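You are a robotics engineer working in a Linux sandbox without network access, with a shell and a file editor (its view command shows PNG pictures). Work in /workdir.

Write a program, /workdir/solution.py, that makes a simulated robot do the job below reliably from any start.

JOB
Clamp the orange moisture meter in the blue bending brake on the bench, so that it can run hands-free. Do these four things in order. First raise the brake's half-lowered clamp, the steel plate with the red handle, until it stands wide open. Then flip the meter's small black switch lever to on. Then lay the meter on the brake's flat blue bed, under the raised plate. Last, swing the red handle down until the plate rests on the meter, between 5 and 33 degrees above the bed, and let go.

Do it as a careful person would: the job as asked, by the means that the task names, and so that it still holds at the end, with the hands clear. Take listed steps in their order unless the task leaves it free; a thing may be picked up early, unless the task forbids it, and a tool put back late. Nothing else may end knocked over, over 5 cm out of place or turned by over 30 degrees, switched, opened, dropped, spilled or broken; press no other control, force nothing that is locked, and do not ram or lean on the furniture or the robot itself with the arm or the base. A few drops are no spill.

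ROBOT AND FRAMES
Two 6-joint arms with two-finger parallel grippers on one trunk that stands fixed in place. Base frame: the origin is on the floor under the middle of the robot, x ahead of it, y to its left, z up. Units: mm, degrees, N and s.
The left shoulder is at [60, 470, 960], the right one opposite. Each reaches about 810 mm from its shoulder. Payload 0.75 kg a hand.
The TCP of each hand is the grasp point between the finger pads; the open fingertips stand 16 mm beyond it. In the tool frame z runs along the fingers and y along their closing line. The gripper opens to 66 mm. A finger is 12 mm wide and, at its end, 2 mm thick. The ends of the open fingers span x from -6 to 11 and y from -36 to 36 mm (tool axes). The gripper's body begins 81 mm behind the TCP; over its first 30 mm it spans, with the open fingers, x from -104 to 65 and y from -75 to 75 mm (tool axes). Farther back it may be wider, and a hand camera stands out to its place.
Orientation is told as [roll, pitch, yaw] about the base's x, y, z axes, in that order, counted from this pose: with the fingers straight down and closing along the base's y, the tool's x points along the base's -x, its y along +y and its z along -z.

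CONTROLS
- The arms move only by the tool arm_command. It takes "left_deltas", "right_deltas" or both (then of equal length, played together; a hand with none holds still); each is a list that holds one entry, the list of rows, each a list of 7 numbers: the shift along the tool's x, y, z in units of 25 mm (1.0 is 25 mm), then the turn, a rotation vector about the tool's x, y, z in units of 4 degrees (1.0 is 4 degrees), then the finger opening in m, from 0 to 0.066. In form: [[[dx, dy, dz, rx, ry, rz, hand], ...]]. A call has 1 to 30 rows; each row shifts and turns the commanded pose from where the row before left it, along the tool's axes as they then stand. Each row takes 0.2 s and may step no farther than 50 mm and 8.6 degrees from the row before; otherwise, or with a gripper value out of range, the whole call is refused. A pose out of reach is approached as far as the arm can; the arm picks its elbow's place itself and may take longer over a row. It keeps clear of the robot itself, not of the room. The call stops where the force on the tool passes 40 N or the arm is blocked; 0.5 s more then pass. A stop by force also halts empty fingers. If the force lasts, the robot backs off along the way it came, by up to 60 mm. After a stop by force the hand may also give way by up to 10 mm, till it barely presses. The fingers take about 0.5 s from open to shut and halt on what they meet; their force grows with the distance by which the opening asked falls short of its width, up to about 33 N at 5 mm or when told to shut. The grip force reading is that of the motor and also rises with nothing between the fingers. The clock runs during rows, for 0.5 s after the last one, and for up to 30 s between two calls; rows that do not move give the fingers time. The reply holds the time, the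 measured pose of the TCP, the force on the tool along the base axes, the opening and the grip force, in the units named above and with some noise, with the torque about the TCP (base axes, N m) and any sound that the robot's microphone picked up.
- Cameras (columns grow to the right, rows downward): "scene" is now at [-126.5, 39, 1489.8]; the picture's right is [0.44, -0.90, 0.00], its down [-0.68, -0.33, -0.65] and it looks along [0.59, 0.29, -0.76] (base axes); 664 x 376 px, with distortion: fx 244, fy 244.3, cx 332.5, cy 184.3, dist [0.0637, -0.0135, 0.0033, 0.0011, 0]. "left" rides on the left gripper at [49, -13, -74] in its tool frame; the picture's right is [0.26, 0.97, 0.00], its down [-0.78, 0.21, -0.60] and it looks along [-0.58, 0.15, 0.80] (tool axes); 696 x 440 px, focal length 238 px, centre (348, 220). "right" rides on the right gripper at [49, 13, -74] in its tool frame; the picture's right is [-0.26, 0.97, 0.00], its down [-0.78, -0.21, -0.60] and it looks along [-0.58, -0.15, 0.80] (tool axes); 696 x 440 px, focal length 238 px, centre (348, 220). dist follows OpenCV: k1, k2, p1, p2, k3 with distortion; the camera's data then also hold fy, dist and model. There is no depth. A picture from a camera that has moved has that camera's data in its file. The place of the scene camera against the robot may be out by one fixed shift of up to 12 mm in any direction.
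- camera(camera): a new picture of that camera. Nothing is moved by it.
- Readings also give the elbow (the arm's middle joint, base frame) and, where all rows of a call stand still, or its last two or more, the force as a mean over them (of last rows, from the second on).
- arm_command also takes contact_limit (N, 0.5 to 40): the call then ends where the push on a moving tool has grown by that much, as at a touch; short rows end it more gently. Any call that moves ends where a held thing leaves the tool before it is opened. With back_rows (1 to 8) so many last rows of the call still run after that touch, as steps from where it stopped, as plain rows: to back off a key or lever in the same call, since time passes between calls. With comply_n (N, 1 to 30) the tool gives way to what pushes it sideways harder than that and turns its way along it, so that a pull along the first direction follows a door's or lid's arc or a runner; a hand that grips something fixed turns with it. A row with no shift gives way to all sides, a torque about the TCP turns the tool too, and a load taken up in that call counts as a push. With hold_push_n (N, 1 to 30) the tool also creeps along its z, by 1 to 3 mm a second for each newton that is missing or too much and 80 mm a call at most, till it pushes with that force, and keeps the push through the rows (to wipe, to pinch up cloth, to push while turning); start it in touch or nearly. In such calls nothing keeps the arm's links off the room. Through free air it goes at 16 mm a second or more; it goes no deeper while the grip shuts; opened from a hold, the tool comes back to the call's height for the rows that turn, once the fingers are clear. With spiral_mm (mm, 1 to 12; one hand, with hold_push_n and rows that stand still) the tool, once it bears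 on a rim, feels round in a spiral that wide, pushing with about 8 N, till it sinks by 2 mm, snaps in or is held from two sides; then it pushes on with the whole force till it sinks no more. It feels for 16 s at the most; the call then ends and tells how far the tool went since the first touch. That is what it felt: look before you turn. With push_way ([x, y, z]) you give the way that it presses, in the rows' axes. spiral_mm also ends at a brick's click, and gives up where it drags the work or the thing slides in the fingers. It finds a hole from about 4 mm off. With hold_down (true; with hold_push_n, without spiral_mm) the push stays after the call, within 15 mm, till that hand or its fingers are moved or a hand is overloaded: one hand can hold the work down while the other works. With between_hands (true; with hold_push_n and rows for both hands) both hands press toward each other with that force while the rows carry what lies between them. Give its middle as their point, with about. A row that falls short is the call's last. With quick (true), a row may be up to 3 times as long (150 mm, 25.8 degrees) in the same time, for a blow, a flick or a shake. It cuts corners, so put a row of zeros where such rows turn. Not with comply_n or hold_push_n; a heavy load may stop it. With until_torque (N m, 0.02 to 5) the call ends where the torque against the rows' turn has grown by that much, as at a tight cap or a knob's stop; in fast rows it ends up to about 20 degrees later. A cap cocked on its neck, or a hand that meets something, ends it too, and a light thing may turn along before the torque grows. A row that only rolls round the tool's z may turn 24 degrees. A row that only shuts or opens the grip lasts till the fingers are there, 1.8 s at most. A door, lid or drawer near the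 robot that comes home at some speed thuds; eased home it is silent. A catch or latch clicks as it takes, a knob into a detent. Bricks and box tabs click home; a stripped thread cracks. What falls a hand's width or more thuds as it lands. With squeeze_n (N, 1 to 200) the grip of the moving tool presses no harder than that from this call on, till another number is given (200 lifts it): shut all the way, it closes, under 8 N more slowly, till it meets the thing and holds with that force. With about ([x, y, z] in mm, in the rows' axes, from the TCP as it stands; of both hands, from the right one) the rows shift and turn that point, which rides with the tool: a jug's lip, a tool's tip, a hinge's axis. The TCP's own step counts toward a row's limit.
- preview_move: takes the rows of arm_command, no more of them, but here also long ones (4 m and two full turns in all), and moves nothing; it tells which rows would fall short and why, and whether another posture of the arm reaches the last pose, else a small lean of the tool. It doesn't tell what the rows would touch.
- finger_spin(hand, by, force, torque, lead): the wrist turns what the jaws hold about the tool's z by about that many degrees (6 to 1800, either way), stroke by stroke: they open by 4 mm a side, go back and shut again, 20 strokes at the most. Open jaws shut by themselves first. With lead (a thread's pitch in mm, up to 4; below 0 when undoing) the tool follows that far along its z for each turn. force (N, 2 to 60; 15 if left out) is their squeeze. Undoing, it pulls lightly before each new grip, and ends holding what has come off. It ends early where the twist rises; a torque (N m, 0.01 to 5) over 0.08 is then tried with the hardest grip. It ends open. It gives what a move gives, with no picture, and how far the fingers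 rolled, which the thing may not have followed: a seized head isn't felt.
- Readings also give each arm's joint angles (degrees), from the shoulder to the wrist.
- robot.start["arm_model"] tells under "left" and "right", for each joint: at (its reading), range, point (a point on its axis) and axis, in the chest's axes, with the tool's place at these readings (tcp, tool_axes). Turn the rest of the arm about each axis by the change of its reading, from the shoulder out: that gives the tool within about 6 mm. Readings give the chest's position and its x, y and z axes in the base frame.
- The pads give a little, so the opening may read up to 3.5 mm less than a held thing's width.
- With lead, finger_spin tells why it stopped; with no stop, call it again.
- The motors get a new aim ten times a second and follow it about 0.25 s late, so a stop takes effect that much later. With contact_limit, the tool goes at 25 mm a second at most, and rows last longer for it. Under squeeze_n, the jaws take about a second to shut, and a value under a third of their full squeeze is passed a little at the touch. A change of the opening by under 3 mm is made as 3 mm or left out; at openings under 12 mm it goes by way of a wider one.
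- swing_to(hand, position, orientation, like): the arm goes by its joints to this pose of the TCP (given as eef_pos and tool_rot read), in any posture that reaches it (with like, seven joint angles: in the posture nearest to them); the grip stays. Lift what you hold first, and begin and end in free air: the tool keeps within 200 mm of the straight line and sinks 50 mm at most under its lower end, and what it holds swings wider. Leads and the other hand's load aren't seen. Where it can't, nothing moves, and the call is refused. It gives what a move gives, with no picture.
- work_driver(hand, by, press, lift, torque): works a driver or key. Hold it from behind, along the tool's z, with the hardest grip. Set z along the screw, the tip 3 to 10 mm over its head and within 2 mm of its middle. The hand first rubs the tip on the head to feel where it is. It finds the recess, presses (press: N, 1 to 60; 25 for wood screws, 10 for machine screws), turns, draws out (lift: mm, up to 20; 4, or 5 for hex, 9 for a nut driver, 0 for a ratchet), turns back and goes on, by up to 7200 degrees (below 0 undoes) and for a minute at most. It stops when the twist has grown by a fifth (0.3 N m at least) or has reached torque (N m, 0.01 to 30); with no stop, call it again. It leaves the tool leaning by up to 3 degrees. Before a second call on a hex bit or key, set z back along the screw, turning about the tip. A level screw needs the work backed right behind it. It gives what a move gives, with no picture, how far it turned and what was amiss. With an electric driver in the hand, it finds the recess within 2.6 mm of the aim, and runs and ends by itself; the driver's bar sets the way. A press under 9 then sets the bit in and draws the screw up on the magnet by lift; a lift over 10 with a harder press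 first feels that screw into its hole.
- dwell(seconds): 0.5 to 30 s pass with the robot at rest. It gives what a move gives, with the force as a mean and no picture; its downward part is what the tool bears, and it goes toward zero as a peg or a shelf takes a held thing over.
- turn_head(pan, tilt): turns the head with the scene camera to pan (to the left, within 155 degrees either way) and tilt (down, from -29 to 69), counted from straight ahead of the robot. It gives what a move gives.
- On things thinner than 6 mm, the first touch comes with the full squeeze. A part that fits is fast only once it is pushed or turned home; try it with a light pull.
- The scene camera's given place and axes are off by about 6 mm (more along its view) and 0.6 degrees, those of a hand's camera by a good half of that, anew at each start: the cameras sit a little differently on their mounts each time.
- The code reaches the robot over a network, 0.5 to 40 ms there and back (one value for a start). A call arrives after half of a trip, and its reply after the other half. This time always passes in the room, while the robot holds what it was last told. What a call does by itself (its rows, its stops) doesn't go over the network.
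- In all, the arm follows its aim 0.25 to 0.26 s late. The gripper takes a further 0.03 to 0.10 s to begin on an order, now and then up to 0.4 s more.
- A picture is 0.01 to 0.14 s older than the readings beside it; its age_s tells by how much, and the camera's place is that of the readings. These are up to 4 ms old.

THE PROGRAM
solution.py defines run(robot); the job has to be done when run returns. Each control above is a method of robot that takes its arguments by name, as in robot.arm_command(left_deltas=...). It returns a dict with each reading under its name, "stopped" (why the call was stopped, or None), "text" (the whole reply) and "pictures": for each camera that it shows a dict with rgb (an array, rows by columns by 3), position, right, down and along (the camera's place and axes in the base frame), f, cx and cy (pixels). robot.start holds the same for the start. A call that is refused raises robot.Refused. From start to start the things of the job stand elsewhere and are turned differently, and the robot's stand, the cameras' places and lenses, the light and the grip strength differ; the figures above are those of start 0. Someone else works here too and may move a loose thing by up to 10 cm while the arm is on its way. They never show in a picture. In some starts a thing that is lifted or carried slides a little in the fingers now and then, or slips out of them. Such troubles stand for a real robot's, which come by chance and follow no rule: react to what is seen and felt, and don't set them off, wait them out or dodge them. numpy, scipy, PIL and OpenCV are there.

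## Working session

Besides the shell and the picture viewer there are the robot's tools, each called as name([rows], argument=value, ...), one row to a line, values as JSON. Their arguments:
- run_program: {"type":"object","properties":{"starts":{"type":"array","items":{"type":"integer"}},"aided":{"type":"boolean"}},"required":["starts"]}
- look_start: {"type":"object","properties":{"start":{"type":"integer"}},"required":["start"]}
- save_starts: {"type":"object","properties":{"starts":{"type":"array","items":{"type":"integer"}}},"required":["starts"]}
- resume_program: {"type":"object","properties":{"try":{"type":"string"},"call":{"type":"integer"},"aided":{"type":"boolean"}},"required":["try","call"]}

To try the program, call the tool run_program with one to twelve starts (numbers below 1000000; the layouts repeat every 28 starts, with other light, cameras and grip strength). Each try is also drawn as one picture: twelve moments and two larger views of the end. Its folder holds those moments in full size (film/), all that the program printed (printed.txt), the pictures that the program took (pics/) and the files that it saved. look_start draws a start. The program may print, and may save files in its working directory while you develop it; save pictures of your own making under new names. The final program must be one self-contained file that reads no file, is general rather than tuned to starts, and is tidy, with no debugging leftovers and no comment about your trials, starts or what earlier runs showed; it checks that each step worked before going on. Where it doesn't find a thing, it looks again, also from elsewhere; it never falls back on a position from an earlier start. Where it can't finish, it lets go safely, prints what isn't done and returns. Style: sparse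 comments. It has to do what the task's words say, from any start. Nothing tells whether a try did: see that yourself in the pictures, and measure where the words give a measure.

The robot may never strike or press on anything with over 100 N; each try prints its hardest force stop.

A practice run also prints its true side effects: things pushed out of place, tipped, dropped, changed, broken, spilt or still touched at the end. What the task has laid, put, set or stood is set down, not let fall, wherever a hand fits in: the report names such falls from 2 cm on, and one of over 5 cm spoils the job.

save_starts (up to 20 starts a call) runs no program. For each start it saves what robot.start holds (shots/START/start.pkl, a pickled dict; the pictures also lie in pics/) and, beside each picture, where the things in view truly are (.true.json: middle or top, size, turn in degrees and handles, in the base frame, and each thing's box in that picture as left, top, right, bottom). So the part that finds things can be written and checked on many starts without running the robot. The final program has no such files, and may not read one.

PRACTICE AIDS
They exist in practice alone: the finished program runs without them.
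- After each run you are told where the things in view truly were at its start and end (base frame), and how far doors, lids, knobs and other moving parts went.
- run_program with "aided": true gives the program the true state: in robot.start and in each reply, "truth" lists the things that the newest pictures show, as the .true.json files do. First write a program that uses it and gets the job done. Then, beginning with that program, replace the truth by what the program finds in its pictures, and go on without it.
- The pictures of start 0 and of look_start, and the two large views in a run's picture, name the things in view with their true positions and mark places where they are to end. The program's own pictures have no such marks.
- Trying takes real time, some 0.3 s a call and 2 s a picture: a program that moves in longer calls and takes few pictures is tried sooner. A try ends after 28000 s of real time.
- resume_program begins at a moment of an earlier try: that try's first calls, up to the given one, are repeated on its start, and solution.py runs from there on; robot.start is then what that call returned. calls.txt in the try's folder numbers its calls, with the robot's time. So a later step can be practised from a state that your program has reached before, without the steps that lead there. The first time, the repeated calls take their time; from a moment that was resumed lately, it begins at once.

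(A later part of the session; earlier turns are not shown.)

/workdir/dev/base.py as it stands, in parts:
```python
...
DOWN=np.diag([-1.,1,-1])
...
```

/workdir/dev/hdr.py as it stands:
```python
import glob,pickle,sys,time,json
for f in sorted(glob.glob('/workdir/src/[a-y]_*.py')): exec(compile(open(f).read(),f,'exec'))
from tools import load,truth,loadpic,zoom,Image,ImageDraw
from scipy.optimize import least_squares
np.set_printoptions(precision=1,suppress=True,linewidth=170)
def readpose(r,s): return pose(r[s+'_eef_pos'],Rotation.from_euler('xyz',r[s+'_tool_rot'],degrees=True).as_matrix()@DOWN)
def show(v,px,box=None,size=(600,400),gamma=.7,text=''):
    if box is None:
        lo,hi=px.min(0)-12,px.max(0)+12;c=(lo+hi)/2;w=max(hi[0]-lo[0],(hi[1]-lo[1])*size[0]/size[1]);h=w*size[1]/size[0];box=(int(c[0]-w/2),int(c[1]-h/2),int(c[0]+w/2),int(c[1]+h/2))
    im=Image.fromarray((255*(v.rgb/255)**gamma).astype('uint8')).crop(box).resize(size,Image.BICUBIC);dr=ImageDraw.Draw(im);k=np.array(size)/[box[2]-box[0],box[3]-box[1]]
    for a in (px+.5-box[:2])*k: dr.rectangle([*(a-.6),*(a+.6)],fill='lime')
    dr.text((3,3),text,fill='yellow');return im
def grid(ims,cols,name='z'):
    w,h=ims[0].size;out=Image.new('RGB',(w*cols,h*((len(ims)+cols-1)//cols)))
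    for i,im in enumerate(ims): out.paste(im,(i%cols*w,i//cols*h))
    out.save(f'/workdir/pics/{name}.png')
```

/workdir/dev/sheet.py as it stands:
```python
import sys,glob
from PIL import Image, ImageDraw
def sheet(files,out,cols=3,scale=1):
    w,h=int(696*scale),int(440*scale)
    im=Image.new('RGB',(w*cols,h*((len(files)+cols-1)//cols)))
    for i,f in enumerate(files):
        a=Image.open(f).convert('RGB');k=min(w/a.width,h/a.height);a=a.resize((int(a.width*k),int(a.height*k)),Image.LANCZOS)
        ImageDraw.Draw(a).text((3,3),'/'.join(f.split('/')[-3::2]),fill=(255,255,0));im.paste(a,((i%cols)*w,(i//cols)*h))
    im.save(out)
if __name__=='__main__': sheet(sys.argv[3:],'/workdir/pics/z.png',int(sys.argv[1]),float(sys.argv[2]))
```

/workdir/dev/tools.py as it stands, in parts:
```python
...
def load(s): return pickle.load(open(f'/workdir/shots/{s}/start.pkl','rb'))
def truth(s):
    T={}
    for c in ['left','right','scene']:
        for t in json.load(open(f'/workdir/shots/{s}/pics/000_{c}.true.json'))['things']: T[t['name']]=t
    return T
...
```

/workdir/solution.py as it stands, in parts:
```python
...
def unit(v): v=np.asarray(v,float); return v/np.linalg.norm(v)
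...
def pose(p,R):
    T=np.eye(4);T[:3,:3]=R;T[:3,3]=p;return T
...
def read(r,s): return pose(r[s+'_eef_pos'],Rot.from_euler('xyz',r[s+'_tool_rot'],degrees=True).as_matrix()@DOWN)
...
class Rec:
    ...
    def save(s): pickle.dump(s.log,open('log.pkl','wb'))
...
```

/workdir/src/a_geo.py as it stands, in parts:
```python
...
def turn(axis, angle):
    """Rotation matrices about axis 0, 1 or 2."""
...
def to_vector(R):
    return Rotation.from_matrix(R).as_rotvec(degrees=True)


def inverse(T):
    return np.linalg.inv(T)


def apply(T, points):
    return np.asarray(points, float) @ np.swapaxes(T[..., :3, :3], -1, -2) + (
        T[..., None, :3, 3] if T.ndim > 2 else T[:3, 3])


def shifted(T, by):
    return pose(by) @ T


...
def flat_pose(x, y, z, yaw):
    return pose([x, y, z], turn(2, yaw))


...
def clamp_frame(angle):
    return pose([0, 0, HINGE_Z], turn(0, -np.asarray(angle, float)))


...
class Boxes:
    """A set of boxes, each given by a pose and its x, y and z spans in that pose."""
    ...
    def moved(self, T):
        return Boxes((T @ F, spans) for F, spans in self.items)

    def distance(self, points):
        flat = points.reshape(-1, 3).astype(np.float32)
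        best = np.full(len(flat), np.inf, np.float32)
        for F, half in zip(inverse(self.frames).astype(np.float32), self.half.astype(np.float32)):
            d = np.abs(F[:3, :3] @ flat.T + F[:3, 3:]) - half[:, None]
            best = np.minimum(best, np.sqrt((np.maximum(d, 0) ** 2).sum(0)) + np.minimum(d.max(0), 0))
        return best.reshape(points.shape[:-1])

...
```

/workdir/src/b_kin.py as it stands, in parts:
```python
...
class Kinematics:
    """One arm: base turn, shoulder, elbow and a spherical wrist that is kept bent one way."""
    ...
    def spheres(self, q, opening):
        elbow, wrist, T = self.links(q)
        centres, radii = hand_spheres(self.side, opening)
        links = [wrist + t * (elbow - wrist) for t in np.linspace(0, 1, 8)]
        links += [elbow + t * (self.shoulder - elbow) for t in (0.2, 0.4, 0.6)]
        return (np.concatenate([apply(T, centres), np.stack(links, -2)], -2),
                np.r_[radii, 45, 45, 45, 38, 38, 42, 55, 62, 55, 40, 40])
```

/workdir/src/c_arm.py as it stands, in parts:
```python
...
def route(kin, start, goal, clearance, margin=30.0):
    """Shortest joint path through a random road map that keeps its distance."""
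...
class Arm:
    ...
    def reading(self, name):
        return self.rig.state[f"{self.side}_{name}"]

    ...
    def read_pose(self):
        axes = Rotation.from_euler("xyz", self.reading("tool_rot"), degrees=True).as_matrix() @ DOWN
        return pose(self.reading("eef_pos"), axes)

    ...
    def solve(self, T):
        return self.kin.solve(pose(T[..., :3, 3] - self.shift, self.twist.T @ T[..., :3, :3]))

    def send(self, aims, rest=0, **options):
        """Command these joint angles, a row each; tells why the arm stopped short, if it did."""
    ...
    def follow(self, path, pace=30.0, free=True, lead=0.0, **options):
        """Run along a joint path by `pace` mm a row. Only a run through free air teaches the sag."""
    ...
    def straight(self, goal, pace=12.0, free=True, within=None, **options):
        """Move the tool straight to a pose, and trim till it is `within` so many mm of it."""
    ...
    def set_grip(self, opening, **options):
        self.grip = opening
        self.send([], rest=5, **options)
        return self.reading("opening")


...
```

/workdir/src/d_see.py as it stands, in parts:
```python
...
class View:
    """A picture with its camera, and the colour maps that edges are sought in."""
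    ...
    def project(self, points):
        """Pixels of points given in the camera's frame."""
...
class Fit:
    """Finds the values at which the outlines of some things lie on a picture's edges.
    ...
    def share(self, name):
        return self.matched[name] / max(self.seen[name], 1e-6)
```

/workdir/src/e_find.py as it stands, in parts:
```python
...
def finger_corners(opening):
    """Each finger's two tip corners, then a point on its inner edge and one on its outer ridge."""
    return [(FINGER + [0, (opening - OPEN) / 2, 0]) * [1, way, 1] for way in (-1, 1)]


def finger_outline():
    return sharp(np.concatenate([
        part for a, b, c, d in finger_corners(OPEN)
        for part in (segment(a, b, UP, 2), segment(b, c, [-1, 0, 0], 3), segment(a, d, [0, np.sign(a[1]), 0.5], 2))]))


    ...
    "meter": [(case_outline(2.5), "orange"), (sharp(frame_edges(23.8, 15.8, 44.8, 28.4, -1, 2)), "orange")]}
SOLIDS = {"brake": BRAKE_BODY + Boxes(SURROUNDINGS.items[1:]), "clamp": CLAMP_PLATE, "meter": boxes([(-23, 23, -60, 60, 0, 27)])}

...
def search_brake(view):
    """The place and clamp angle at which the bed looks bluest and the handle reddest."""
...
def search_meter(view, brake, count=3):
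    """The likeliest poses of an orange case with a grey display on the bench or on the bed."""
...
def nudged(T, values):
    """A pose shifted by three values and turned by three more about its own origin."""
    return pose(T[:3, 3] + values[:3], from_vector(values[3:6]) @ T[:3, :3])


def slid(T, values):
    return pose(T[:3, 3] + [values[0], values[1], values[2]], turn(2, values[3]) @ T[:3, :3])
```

View /workdir/pics/z.png

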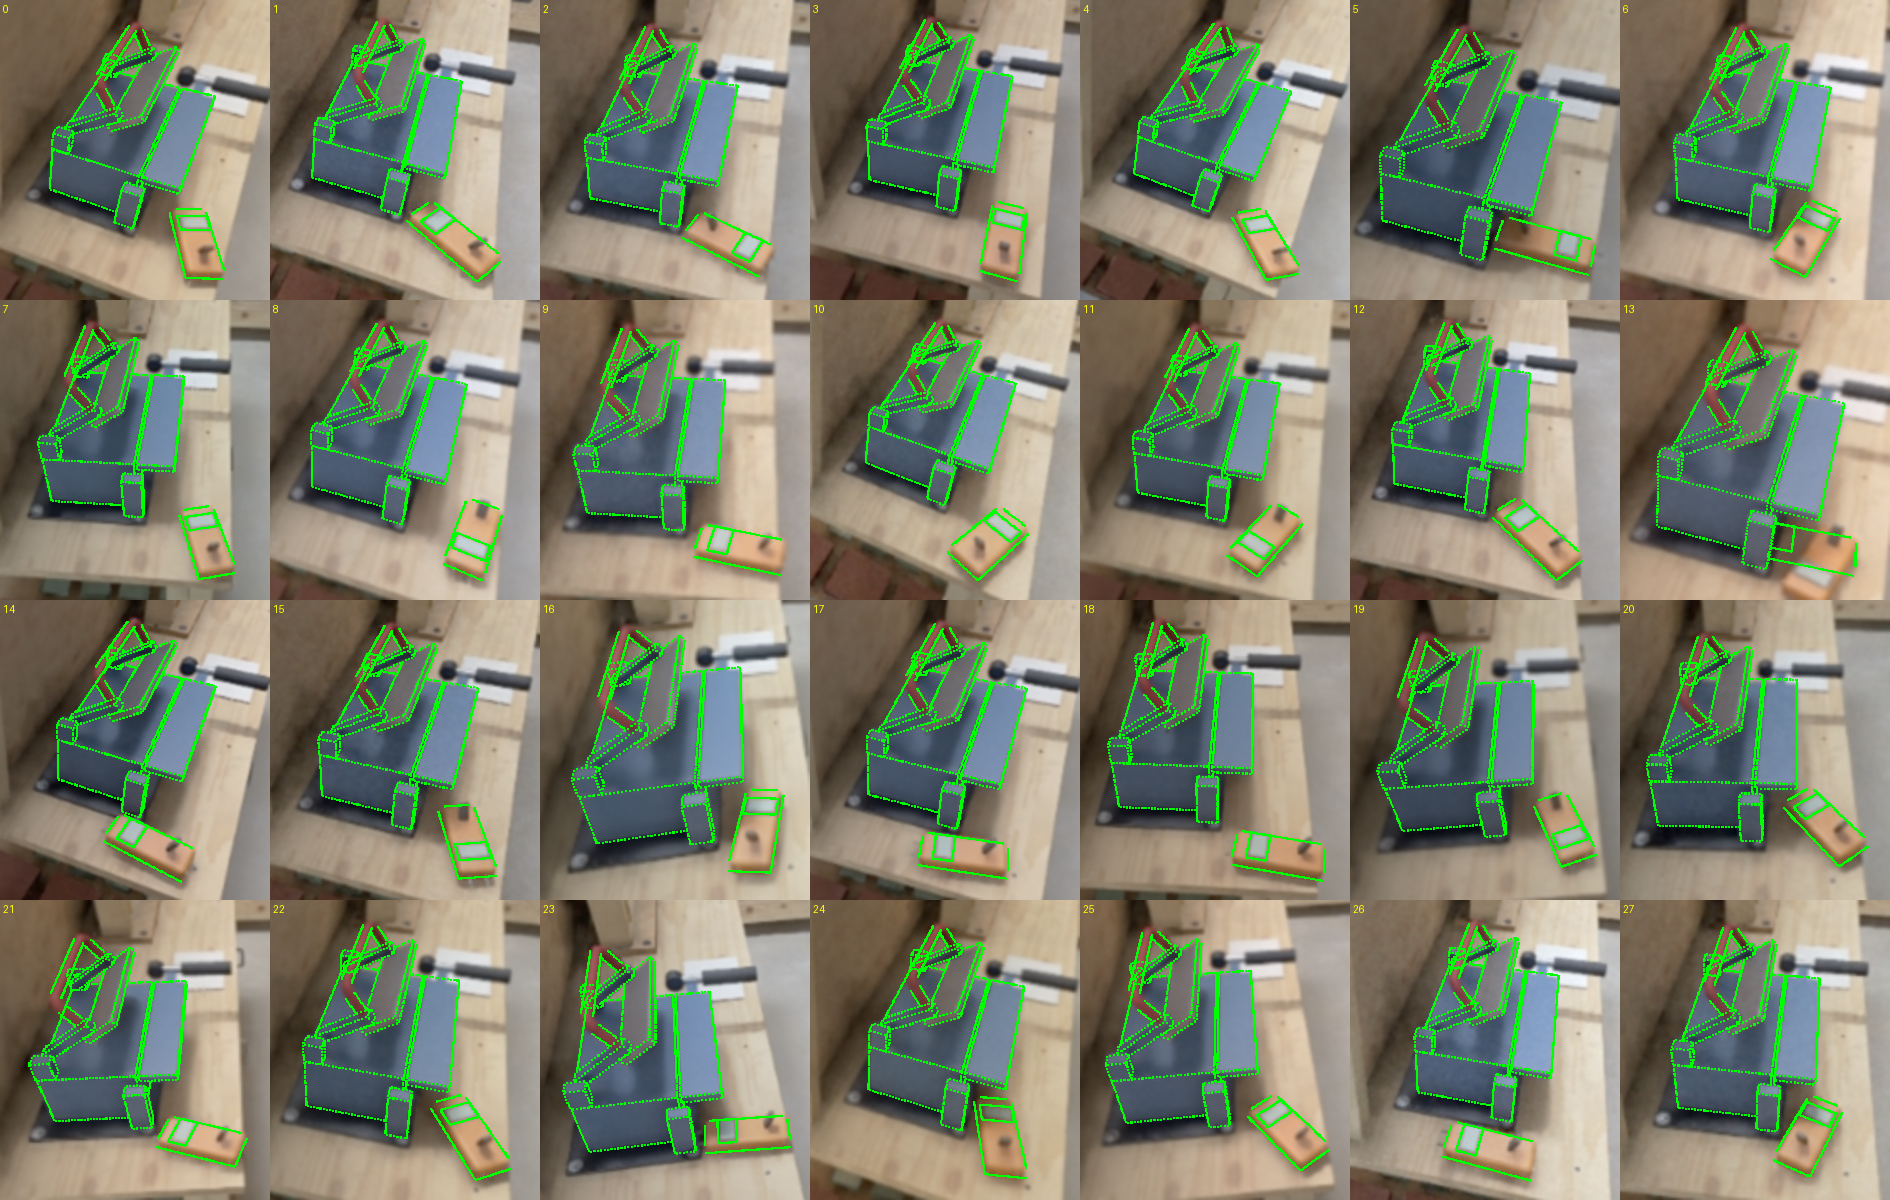

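```bash
cd /workdir; cat > src/f_sight.py <<'EOF'


class Sight:
    """What is known of the brake and the meter. The brake, once found, anchors all cameras."""

    def __init__(self, rig):
        self.rig = rig
        self.brake = self.angle = self.meter = None
        self.lever = LEVER_OFF
        self.scene_error = np.zeros(6)
        self.mounts = {}

    def places(self, angle, meter):
        places = {"brake": self.brake, "clamp": self.brake @ clamp_frame(angle)}
        return places if meter is None else {**places, "meter": meter}

    def calibrate(self, arm, picture):
        """Find how a hand's camera sits on its mount from the open fingers in its picture."""
        view = View(picture)
        given = inverse(arm.read_pose) @ view.camera
        fit = Fit(view, {"fingers": [(finger_outline(), "any")]}, {},
                  lambda v: (nudged(given, v), {"fingers": np.eye(4)}), np.zeros(6), [3.5] * 3 + [0.3] * 3, 40, 400)
        if fit.share("fingers") > self.mounts.get(arm.side, (0, None))[0]:
            self.mounts[arm.side] = fit.share("fingers"), nudged(given, fit.values)

    def hand_view(self, arm):
        picture = self.rig.picture(arm.side)
        if self.mounts[arm.side][0] < 0.8 and arm.reading("opening") > OPEN - 1:
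            self.calibrate(arm, picture)
        view, mount = View(picture), self.mounts[arm.side][1]
        view.camera = arm.pose @ mount
        for corners in finger_corners(arm.reading("opening")):
            a, b, c, d = view.project(apply(inverse(mount), corners))
            wedge = [d + 900 * unit(d - a) - [0, 200], d, a, b, b + 900 * unit(c - b), [a[0] + 2000 * np.sign(d[0] - a[0]), 900]]
            cv2.fillPoly(view.blocked, [np.int32(wedge)], 1)
        view.blocked = cv2.dilate(view.blocked, np.ones((7, 7)))
        self.block_arms(view, [other for other in self.rig.arms.values() if other is not arm])
        return view

    def scene_view(self):
        view = View(self.rig.picture("scene"))
        view.camera = nudged(view.camera, self.scene_error)
        self.block_arms(view, self.rig.arms.values())
        return view

    @staticmethod
    def block_arms(view, arms):
        for arm in arms:
            centres, radii = arm.kin.spheres(arm.q, arm.reading("opening"))
            centres = apply(inverse(view.camera), centres + arm.shift)
            for centre, radius in zip(centres, radii):
                if centre[2] > radius + 10 and np.abs(centre[:2]).max() < 1.9 * centre[2]:
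                    size = view.focus[0] * radius / centre[2]
                    cv2.circle(view.blocked, tuple(map(int, view.project(centre))), int(size), 1, -1)

    def find_brake(self, view):
        guess, angle, score = search_brake(view)
        fit = Fit(view, {name: OUTLINES[name] for name in ("brake", "clamp")}, {name: SOLIDS[name] for name in ("brake", "clamp")},
                  lambda v: (shifted(view.camera, [0, 0, v[5]]), {"brake": slid(guess, v), "clamp": slid(guess, v) @ clamp_frame(v[4])}),
                  [0, 0, 0, 0, angle, 0], [10, 10, 3, 4, 5, 7], 14)
        if score < 0.5 or min(fit.share("brake"), fit.share("clamp")) < 0.45:
            return False
        self.brake, self.angle = slid(guess, fit.values), fit.values[4]
        self.scene_error[2] += fit.values[5]
        view.camera = shifted(view.camera, [0, 0, fit.values[5]])
        return True

    def match(self, view, pivot, camera_spread, angle_spread, meter=None, meter_spread=(4, 4, 0.5, 4), reach=30, guesses=150):
        """Fit the camera's error about a pivot, the clamp's angle and the meter's place at once."""
        def arrange(v):
            camera = shifted(nudged(np.eye(4), v) @ shifted(view.camera, -pivot), pivot)
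            return camera, self.places(v[6], None if meter is None else slid(meter, v[7:]))

        names = self.places(0, meter)
        spread = np.r_[np.repeat(camera_spread, 3), angle_spread, meter_spread]
        fit = Fit(view, {name: OUTLINES[name] for name in names}, {name: SOLIDS[name] for name in names}, arrange,
                  np.r_[np.zeros(6), self.angle, np.zeros(4)], spread, reach, guesses)
        fit.camera, places = arrange(fit.values)
        fit.angle, fit.meter = fit.values[6], places.get("meter")
        return fit

    def find_meter(self, view):
        """Search a view whose camera is well known."""
        fits = [self.match(view, view.camera[:3, 3], (1, 0.2), 0.5, guess, (5, 5, 0.5, 6), 12, 60)
                for _, guess in search_meter(view, self.brake)]
        fits = [fit for fit in fits if fit.clear("meter")]
        if fits:
            self.meter = max(fits, key=lambda fit: fit.matched["meter"] * fit.share("meter")).meter
        return bool(fits)

    def correct(self, arm, fit):
        tool = fit.camera @ inverse(self.mounts[arm.side][1])
        arm.shift, arm.twist = tool[:3, 3] - arm.read_pose[:3, 3], tool[:3, :3] @ arm.read_pose[:3, :3].T
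EOF
python3 - <<'EOF'
s=open('src/d_see.py').read()
s+='''
    def clear(self, name, least=20.0):
        return self.seen[name] > least and self.share(name) > 0.45
'''
open('src/d_see.py','w').write(s)
EOF
cat > dev/build.py <<'EOF'
import sys,glob
src=''.join(open(f).read() for f in sorted(glob.glob('/workdir/src/[a-z]_*.py')))
for f in sys.argv[1:]: src+='\n\n'+open(f).read()
open('/workdir/solution.py','w').write(src)
EOF
cat > dev/log.py <<'EOF'
import pickle,traceback
from PIL import Image,ImageDraw
np.set_printoptions(precision=1,suppress=True,linewidth=190)
LOG=[];LOGF=open('dbg.txt','w')
def dbg(*a): print(len(LOG),*a,file=LOGF,flush=True)
_call=Rig.call
def call(self,name,**kw):
    r=_call(self,name,**kw);LOG.append((name,kw,{k:v for k,v in r.items() if k!='pictures'}))
    if name=='arm_command':
        s='left' if 'left_deltas' in kw else 'right';arm=self.arms[s]
        extra=[l for l in r['text'].split('\n') if 'sound' in l.lower() or 'heard' in l.lower() or 'microphone' in l.lower()]
        dbg(' ',s[0],'n',len(kw[s+'_deltas'][0]),'t',r['time_s'],'at',arm.pose[:3,3],'F',np.array(r[s+'_force']),'o',r[s+'_opening'],r[s+'_grasp_force'],r['stopped'] or '',*extra)
    return r
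Rig.call=call
def overlay(view,fit,name):
    im=Image.fromarray((255*(view.rgb/255)**.75).astype('uint8'));a=np.array(im);a[view.blocked>0,2]+=30;im=Image.fromarray(a).resize((im.width*2,im.height*2),Image.BICUBIC);d=ImageDraw.Draw(im)
    for p in (getattr(fit,'pixels',np.zeros((0,2)))+.5)*2: d.point(tuple(p),fill='lime');d.point((p[0]+1,p[1]),fill='lime')
    im.save(f'fit_{len(LOG):03d}_{name}.jpg',quality=88)
def true_of(rig,name):
    for n,kw,r in LOG[::-1]+[(0,0,rig.robot.start)]:
        for t in (r.get('truth') or []):
            if t['name']==name: return t
def dump(): pickle.dump(LOG,open('log.pkl','wb'))
EOF
cat > dev/x1.py <<'EOF'
def handle_grip(a):
    k=-10+30*(a-15)/70
    return clamp_frame(a)@pose([-94.5,-85,32],turn(2,22)@turn(1,-k)@np.array([[0,0,1],[0,-1,0],[1,0,0.]]))@pose([0,0,5])
def run(robot):
    try: exp(robot)
    finally: dump()
def exp(robot):
    rig=Rig(robot);S=Sight(rig);L,R=rig.arms['left'],rig.arms['right']
    for arm in(L,R): S.calibrate(arm,robot.start['pictures'][arm.side])
    v=View(robot.start['pictures']['scene']);S.find_brake(v);S.find_meter(v);dbg(S.brake[:3,3],S.angle,S.meter[:3,3],[m[0] for m in S.mounts.values()])
    def travel(arm,T):
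        W=(BRAKE_BODY+SURROUNDINGS+(CLAMP_PLATE+CLAMP_HANDLE).moved(clamp_frame(S.angle))).moved(S.brake)+ROBOT_STAND+METER_SOLID.moved(S.meter)
        def cl(q): c,r=arm.kin.spheres(q,arm.grip);return (W.distance(c+arm.shift)-r).min(-1)
        q,room=arm.solve(T);p=route(arm.kin,arm.q,q,cl);dbg('route',len(p),room,cl(p).min(),cl(p[[0,-1]]));arm.follow(p,35);dbg('err',*gap(arm.pose,T))
    def look(arm,sp=(8,2.5),asp=2):
        v=S.hand_view(arm);f=S.match(v,arm.pose[:3,3],sp,asp,S.meter);S.correct(arm,f);S.angle=f.angle;overlay(v,f,arm.side)
        dbg('look',f.values,'doubt',f.doubt[:7],{k:(round(f.seen[k]),round(f.share(k),2)) for k in f.seen},'corr',arm.shift,to_vector(arm.twist),'true',true_of(rig,'flashing brake clamp')['now'])
    G=lambda a,back=0:S.brake@handle_grip(a)@pose([0,0,-back])
    travel(L,G(S.angle,90));look(L)
    L.straight(G(S.angle,40),within=2);look(L,(3,1))
    L.set_grip(44);L.straight(G(S.angle,20),within=2);L.straight(G(S.angle),within=2);look(L,(3,1));L.set_grip(0);look(L,(3,1))
    a0=S.angle
    for a in np.arange(a0+6,112,8):
        path,room=L.solve(np.array([G(b) for b in np.linspace(a-8,a,5)[1:]]))
        aims=path[1::2]-L.sag
        stop=L.send(list(aims))
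        p=apply(inverse(S.brake@clamp_frame(0)),L.pose[:3,3]);g=apply(inverse(S.brake@clamp_frame(0)),G(0)[:3,3]);now=np.degrees(np.arctan2(p[2],-p[1])-np.arctan2(g[2],-g[1]))
        dbg('cmd',round(a,1),'read',round(now,1),'lag',G(a)[:3,3]-L.pose[:3,3],'r',round(np.hypot(*p[1:])-np.hypot(*g[1:]),1),'dq',L.q-path[-1])
        v=S.hand_view(L);dbg('true',true_of(rig,'flashing brake clamp')['now'])
        if stop: break
    S.angle=min(now,85);look(L,(4,2),5)
    L.send([L.q-L.sag]);L.set_grip(44);look(L,(4,2),5);L.straight(L.pose@pose([0,0,-50]));L.set_grip(66);look(L,(4,2),5)
    v=S.scene_view();f=S.match(v,v.camera[:3,3],(2,.3),5,S.meter,reach=10);overlay(v,f,'scene');dbg(f.values)
EOF
python3 dev/build.py dev/log.py dev/x1.py; cd dev; cat > t.py <<'EOF'
exec(open('hdr.py').read())
for s in range(28):
    d=load(s);T=truth(s);B=flat_pose(*T['flashing brake clamp']['pivot'][:2],860,0);k=Kinematics(d,'left');c,r=k.spheres(np.delete(d['left_joint angles'],2),66)
    print(s,B[:2,3],d['left_eef_pos'],d['right_eef_pos'],np.array([(Boxes([i]).moved(B).distance(c)-r).min() for i in SURROUNDINGS.items]))
EOF
python3 t.py | awk '!s[$2$3]++'
```

```text
0 [570. 235.] [300.5, 470.1, 1158.3] [300.8, -470.5, 1158.0] [281.7 -16.   19.3  73.1 509.2  30.5]
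1 [570. 185.] [300.2, 470.0, 1158.3] [300.4, -470.2, 1158.2] [282.3  33.5  69.3 113.4 542.5  30.9]
7 [620. 235.] [300.4, 470.4, 1158.0] [300.2, -470.7, 1158.3] [285.1  19.2  39.4  93.9 540.4  81. ]
14 [570. 285.] [285.8, 551.6, 1158.0] [300.2, -470.5, 1158.4] [281.4  19.   51.8 107.7 538.2  45.4]
18 [620. 185.] [300.0, 469.6, 1157.8] [300.7, -470.5, 1158.5] [285.   53.9  79.9 137.1 571.2  80.9]
```

run_program(starts=[0], aided=true)

```text
start 0: the program ran to its end; ended at 38 s after 37 calls; force stops 1, the hardest at 40 N; side effects: none; picture: runs/006_start0/film.png
truly, at the start (base frame, mm): flashing brake clamp middle [570.0, 170.0, 1035.0], turned to 35.0 degrees (shut 0.0, open 85.0); moisture meter power switch middle [394.0, -25.0, 904.0], turned to -0.0 degrees (shut 0.0, open 50.0); moisture meter middle [431.0, -8.0, 874.0], turned -66.0 degrees; flashing brake bed top [570.0, 105.0, 960.0], turned 0.0 degrees; emergency light cord middle [565.0, 413.0, 1117.0]; anchors tilt bin middle [487.0, 267.0, 1321.0], turned to -0.0 degrees (shut 0.0, open 42.0); duct fan wheel middle [577.0, 620.0, 960.0], turned to -0.0 degrees (shut 0.0, open 360.0); barb tees tilt bin middle [612.0, 267.0, 1321.0], turned to -0.0 degrees (shut 0.0, open 42.0)
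truly, at the end (base frame, mm): flashing brake clamp middle [570.0, 234.0, 1066.0], turned to 85.0 degrees (shut 0.0, open 85.0); moisture meter power switch middle [394.0, -25.0, 904.0], turned to -0.0 degrees (shut 0.0, open 50.0); moisture meter middle [431.0, -8.0, 874.0], turned -66.0 degrees; flashing brake bed top [570.0, 105.0, 960.0], turned 0.0 degrees; anchors tilt bin middle [487.0, 267.0, 1321.0], turned to -0.0 degrees (shut 0.0, open 42.0); flashing brake apron lever middle [633.0, 56.0, 957.0], turned to -0.0 degrees (shut 0.0, open 92.0); barb tees tilt bin middle [612.0, 267.0, 1321.0], turned to -0.0 degrees (shut 0.0, open 42.0); clamps tilt bin middle [738.0, 267.0, 1321.0], turned to -0.0 degrees (shut 0.0, open 42.0); duct fan wheel middle [577.0, 620.0, 960.0], turned to -0.0 degrees (shut 0.0, open 360.0)
truly, parts that move: flashing brake clamp turns from 0 (shut) to 85 (open) degrees: 35 at the start, 34.9 to 85 on the way, 85 at the end; moisture meter power switch turns from 0 (shut) to 50 (open) degrees: -0 at the start, -0 to -0 on the way, -0 at the end; anchors tilt bin turns from 0 (shut) to 42 (open) degrees: -0 at the start, -0 to -0 on the way, -0 at the end; duct fan wheel turns from 0 (shut) to 360 (open) degrees: -0 at the start, -0 to -0 on the way, -0 at the end; barb tees tilt bin turns from 0 (shut) to 42 (open) degrees: -0 at the start, -0 to -0 on the way, -0 at the end; flashing brake apron lever turns from 0 (shut) to 92 (open) degrees: -0 at the start, -0 to -0 on the way, -0 at the end; clamps tilt bin turns from 0 (shut) to 42 (open) degrees: -0 at the start, -0 to -0 on the way, -0 at the end
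```

```bash
cd /workdir/runs/006_start0; ls; cat dbg.txt; cd ../..; python3 dev/sheet.py 3 0.9 runs/006_start0/fit_*.jpg
```

```text
calls.txt
dbg.txt
film
film.png
fit_003_left.jpg
fit_005_left.jpg
fit_009_left.jpg
fit_011_left.jpg
fit_030_left.jpg
fit_033_left.jpg
fit_036_left.jpg
fit_037_scene.jpg
log.pkl
pics
printed.txt
solution.py
0 [564.8 239.4 861.5] 34.59420608723735 [419.   -6.9 861.5] [np.float64(0.9410871670126096), np.float64(0.88867324772409)]
0 route 118 38.908255103379574 -20.329598426818848 [-19.8  56.9]
1   l n 30 t 9.1 at [ 224.4  385.9 1174. ] F [0.9 1.  5.7] o 65.9 0.1 
2   l n 25 t 14.6 at [ 391.5  160.9 1077.6] F [-5.  12.  -0.7] o 65.9 0.2 
2 err 1.1376402701790518 0.4211257970351977
3 look [-3.1 13.6 -3.3 -1.3  1.4  1.5 35.2 -0.8  1.7 -0.1 -0.4] doubt [0.2 0.2 0.2 0.1 0.1 0.1 0.1] {'brake': (318, np.float64(0.69)), 'clamp': (275, np.float64(0.48)), 'meter': (84, np.float64(0.42))} corr [-3.1 13.6 -3.3] [-1.3  1.4  1.5] true 35.0
4   l n 7 t 16.8 at [ 438.7  178.3 1066.5] F [-7.5 10.8 -0.1] o 65.9 0.1 
5 look [ 0.9  0.3 -0.1 -0.2  0.  -0.1 35.2 -1.   1.7 -0.  -0.8] doubt [0.1 0.2 0.2 0.1 0.  0.  0.1] {'brake': (314, np.float64(0.69)), 'clamp': (277, np.float64(0.49)), 'meter': (34, np.float64(0.39))} corr [-2.2 13.9 -3.4] [-1.5  1.5  1.4] true 35.0
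6   l n 5 t 18.7 at [ 440.7  177.8 1066. ] F [-5.   9.  -0.7] o 44.1 0.0 
7   l n 3 t 19.9 at [ 456.8  182.8 1060.8] F [-7.9 10.2 -0.3] o 44.1 0.1 
8   l n 3 t 21.0 at [ 475.3  189.3 1056. ] F [-8.6 10.3  0. ] o 44.1 0.0 
9 look [-0.1 -0.5 -0.8 -0.  -0.3  0.3 34.8  0.   0.   0.   0. ] doubt [0.1 0.2 0.1 0.1 0.  0.1 0.1] {'brake': (146, np.float64(0.71)), 'clamp': (259, np.float64(0.45)), 'meter': (0, np.float64(0.0))} corr [-2.3 13.4 -4.1] [-1.5  1.2  1.7] true 35.0
10   l n 5 t 22.8 at [ 476.2  188.2 1055.1] F [-6.4  7.8  0.5] o 11.8 32.8 
11 look [-0.8  0.8 -1.7 -0.7 -0.8  0.2 34.9  0.   0.   0.   0. ] doubt [0.1 0.2 0.1 0.1 0.1 0.1 0.1] {'brake': (125, np.float64(0.72)), 'clamp': (211, np.float64(0.48)), 'meter': (0, np.float64(0.0))} corr [-3.2 14.2 -5.9] [-2.2  0.4  1.9] true 34.9
12   l n 2 t 23.9 at [ 475.3  189.3 1053.3] F [  9.2 -16.7  -1.1] o 12.0 32.6 
12 cmd 40.9 read 34.8 lag [-0.1  7.8  7.8] r -2.1 dq [ 0.5  1.5 -0.6 -0.3 -0.  -3.1]
13 true 34.9
14   l n 2 t 24.8 at [ 475.7  199.  1058.8] F [ 11.5 -17.4   0.4] o 12.0 32.8 
14 cmd 48.9 read 42.2 lag [-0.6  9.7  7.6] r -2.5 dq [ 0.6  1.7 -0.9 -0.3 -0.  -3.3]
15 true 42.0
16   l n 2 t 25.9 at [ 476.7  212.1 1064.3] F [ 12.  -16.9  -0.5] o 11.8 32.8 
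16 cmd 56.9 read 51.7 lag [-1.7  8.8  5.7] r -2.5 dq [ 0.4  1.5 -1.  -0.2 -0.2 -3.3]
17 true 50.8
18   l n 2 t 26.8 at [ 477.3  224.9 1067.5] F [ 15.5 -15.5   1.1] o 11.8 33.4 
18 cmd 64.9 read 60.4 lag [-2.4  8.6  4.3] r -2.4 dq [ 0.4  1.4 -1.  -0.5 -0.3 -3.2]
19 true 59.0
20   l n 2 t 27.9 at [ 478.2  239.3 1068.8] F [ 17.5 -18.1   0.7] o 11.8 32.6 
20 cmd 72.9 read 70.0 lag [-3.5  6.9  3. ] r -2.3 dq [ 0.2  1.2 -0.7 -0.8 -0.4 -2.1]
21 true 67.9
22   l n 2 t 28.8 at [ 479.   253.1 1067.9] F [ 18.8 -16.7   2.2] o 11.8 33.4 
22 cmd 80.9 read 79.2 lag [-4.4  5.8  2. ] r -2.0 dq [ 0.   1.1 -0.6 -1.1 -0.6 -1.4]
23 true 76.4
24   l n 2 t 29.8 at [ 480.1  265.8 1065.2] F [ 21.2 -14.9   0.5] o 11.8 32.6 
24 cmd 88.9 read 87.8 lag [-5.7  5.3  1.2] r -1.7 dq [-0.   1.2 -0.8 -1.3 -0.4 -1.2]
25 true 84.5
26   l n 2 t 30.7 at [ 479.8  267.2 1064.8] F [ 27.9 -26.4   4.5] o 12.7 33.3 
26 cmd 96.9 read 88.7 lag [-5.5 15.6 -3.7] r -1.6 dq [ 0.9  1.3 -1.1 -2.7 -1.1 -4.2]
27 true 85.0
28   l n 2 t 31.8 at [ 479.9  267.9 1064.7] F [-0.5  6.  -1.8] o 13.5 32.9 stopped in row 2 (left hand): the force on the tool passed its limit at 40 N (the readings are from after the stop); the commanded pose is now the measured one
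28 cmd 104.9 read 89.2 lag [ -5.8  25.7 -10.5] r -1.5 dq [ 2.2  1.8 -1.7 -5.2 -0.5 -8.4]
29 true 85.0
30 look [ 1.6 -5.1  0.4  1.1 -0.3  0.2 85.4  0.   0.   0.   0. ] doubt [0.2 0.2 0.1 0.1 0.1 0.1 0.2] {'brake': (121, np.float64(0.82)), 'clamp': (105, np.float64(0.36)), 'meter': (0, np.float64(0.0))} corr [-1.6  9.1 -5.4] [-1.1  0.1  2.1] true 85.0
31   l n 1 t 32.7 at [ 481.6  262.7 1065.2] F [ 1.7  3.5 -0.4] o 13.1 33.2 
32   l n 5 t 34.4 at [ 481.2  263.5 1065.6] F [-0.4  1.5 -0.1] o 44.3 0.0 
33 look [-1.4  1.8  1.3 -0.5  0.8  0.2 84.5  0.   0.   0.   0. ] doubt [0.2 0.3 0.1 0.1 0.1 0.1 0.2] {'brake': (122, np.float64(0.79)), 'clamp': (214, np.float64(0.37)), 'meter': (0, np.float64(0.0))} corr [-3.  10.9 -4.1] [-1.6  0.9  2.2] true 85.0
34   l n 7 t 36.5 at [ 436.5  246.2 1079.4] F [  8.2 -10.   -2.1] o 44.3 0.0 
35   l n 5 t 38.2 at [ 435.5  245.9 1079.6] F [ 8.6 -9.3 -0.8] o 65.9 0.1 
36 look [-2.8 -1.3  0.9  0.5  0.4 -0.2 83.1  0.   0.   0.   0. ] doubt [0.2 0.2 0.1 0.1 0.1 0.  0.1] {'brake': (310, np.float64(0.67)), 'clamp': (240, np.float64(0.48)), 'meter': (0, np.float64(0.0))} corr [-5.8  9.6 -3.2] [-1.1  1.3  2. ] true 85.0
37 [-1.2 -0.   0.4 -0.1 -0.1  0.1 84.3  1.1 -0.1  0.   0.1]
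```

View /workdir/pics/z.png

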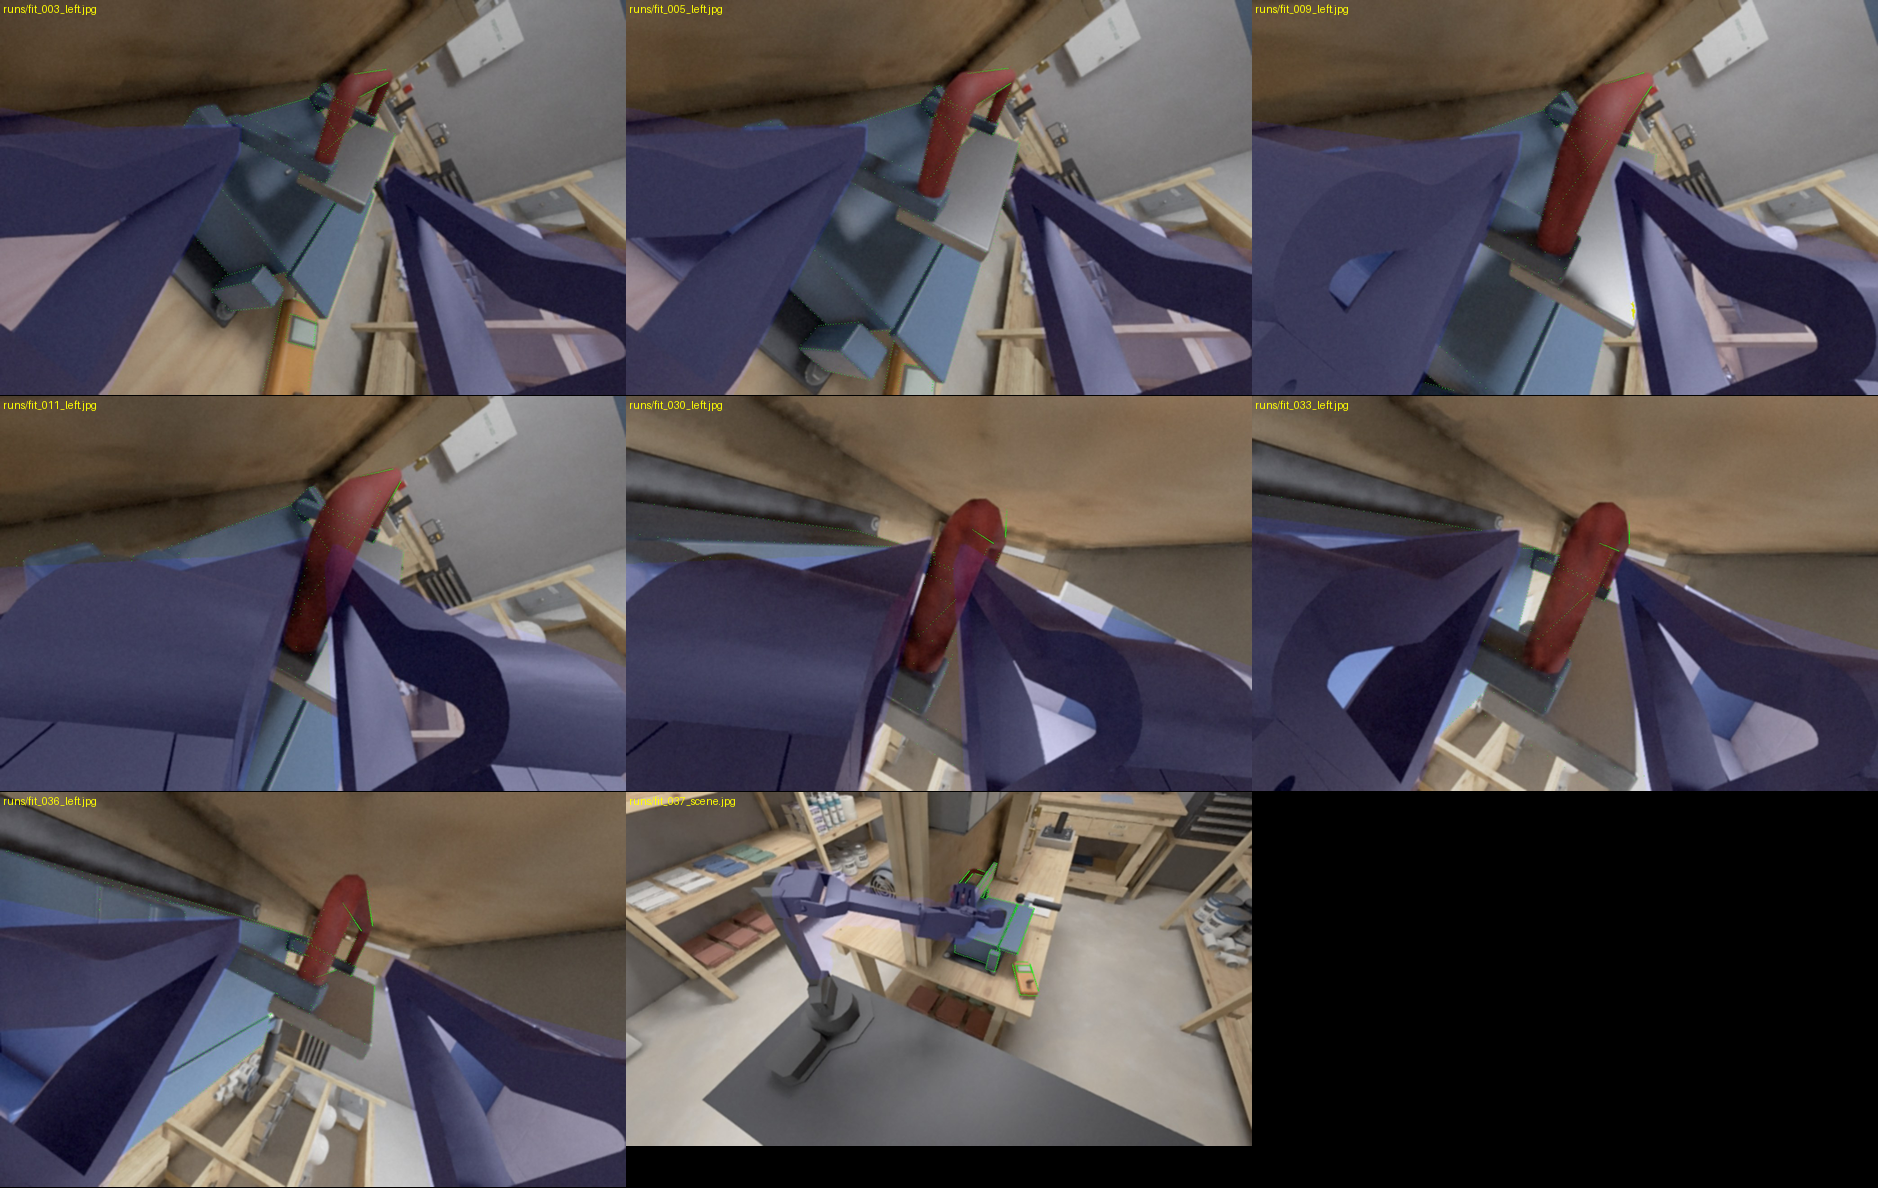

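```bash
cd /workdir; sed -i 's|"clamp": CLAMP_PLATE, "meter": boxes|"meter": boxes|; s|^SOLIDS = {"brake": BRAKE_BODY + Boxes(SURROUNDINGS.items\[1:\]), |SOLIDS = {"brake": BRAKE_BODY + Boxes(SURROUNDINGS.items[1:]),\n          "clamp": CLAMP_PLATE + Boxes((T, np.add(spans, [2.3, -2.3] * 3)) for T, spans in CLAMP_HANDLE.items),\n          |' src/e_find.py; grep -n -A3 '^SOLIDS' src/e_find.py
cat > dev/xc.py <<'EOF'
def run(robot):
    try: X(robot).go()
    finally: dump()
def grasp(g,t,f,h=21): return pose([0,g,h],turn(0,t)@turn(2,90+180*f)@DOWN)
class Base:
    def __init__(s,robot):
        s.rig=rig=Rig(robot);s.S=S=Sight(rig);s.L,s.R=rig.arms['left'],rig.arms['right']
        for arm in(s.L,s.R): S.calibrate(arm,robot.start['pictures'][arm.side])
        v=View(robot.start['pictures']['scene']);S.find_brake(v);S.find_meter(v);dbg(S.brake[:3,3],S.angle,S.meter[:3,3],[m[0] for m in S.mounts.values()])
    def cl(s,arm,meter=True):
        S=s.S;W=(BRAKE_BODY+SURROUNDINGS+(CLAMP_PLATE+CLAMP_HANDLE).moved(clamp_frame(S.angle))).moved(S.brake)+ROBOT_STAND
        if meter: W=W+METER_SOLID.moved(S.meter)
        def cl(q): c,r=arm.kin.spheres(q,arm.grip);return (W.distance(c+arm.shift)-r).min(-1)
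        return cl
    def travel(s,arm,T):
        cl=s.cl(arm);q,room=arm.solve(T);p=route(arm.kin,arm.q,q,cl);dbg('route',len(p),room,cl(p).min(),cl(p[[0,-1]]));arm.follow(p,35);dbg('err',*gap(arm.pose,T))
    def look(s,arm,sp=(8,2.5),asp=1,msp=(4,4,.5,4)):
        S=s.S;v=S.hand_view(arm);f=S.match(v,arm.pose[:3,3],sp,asp,S.meter,msp);S.correct(arm,f);S.meter=f.meter;overlay(v,f,arm.side)
        dbg('look',f.values,{k:(round(f.seen[k]),round(float(f.share(k)),2)) for k in f.seen},'corr',arm.shift,to_vector(arm.twist));s.truth()
    def truth(s):
        m=true_of(s.rig,'moisture meter');dbg('   true sw',true_of(s.rig,'moisture meter power switch')['now'],m['centre'],m['yaw'],m['tilt'])
    def best(s,arm,Ts):
        q,room=arm.solve(np.array(Ts));sc=np.minimum(room,s.cl(arm,False)(q)+15);dbg('best',sc);return Ts[int(sc.argmax())]
EOF
cat > dev/x2.py <<'EOF'
class X(Base):
    def go(s):
        R,S=s.R,s.S
        O=s.best(R,[inverse(S.meter)@S.meter@T for T in [S.meter@pose([0,-58,47],turn(0,t)@turn(2,a)@DOWN)@pose([0,0,-16]) for t in(0,) for a in(0,90,180,270)]]);O=inverse(S.meter)@O
        s.travel(R,shifted(S.meter@O,[0,0,70]));s.look(R)
        R.straight(shifted(S.meter@O,[0,0,30]),within=1.5);s.look(R,(3,1))
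        R.set_grip(0);R.straight(S.meter@O,within=1.5);M=S.meter.copy()
        for y in range(6,50,6):
            R.straight(M@pose([0,y,0])@O,pace=4,free=False);S.scene_view();dbg(y,apply(inverse(M),R.pose[:3,3]));s.truth()
        R.straight(shifted(R.pose,[0,0,50]));R.set_grip(66);s.look(R,(3,1),msp=(15,15,.5,8))
EOF
python3 dev/build.py dev/log.py dev/xc.py dev/x2.py
```

```text
43:SOLIDS = {"brake": BRAKE_BODY + Boxes(SURROUNDINGS.items[1:]),
44-          "clamp": CLAMP_PLATE + Boxes((T, np.add(spans, [2.3, -2.3] * 3)) for T, spans in CLAMP_HANDLE.items),
45-          "meter": boxes([(-23, 23, -60, 60, 0, 27)])}
46-
```

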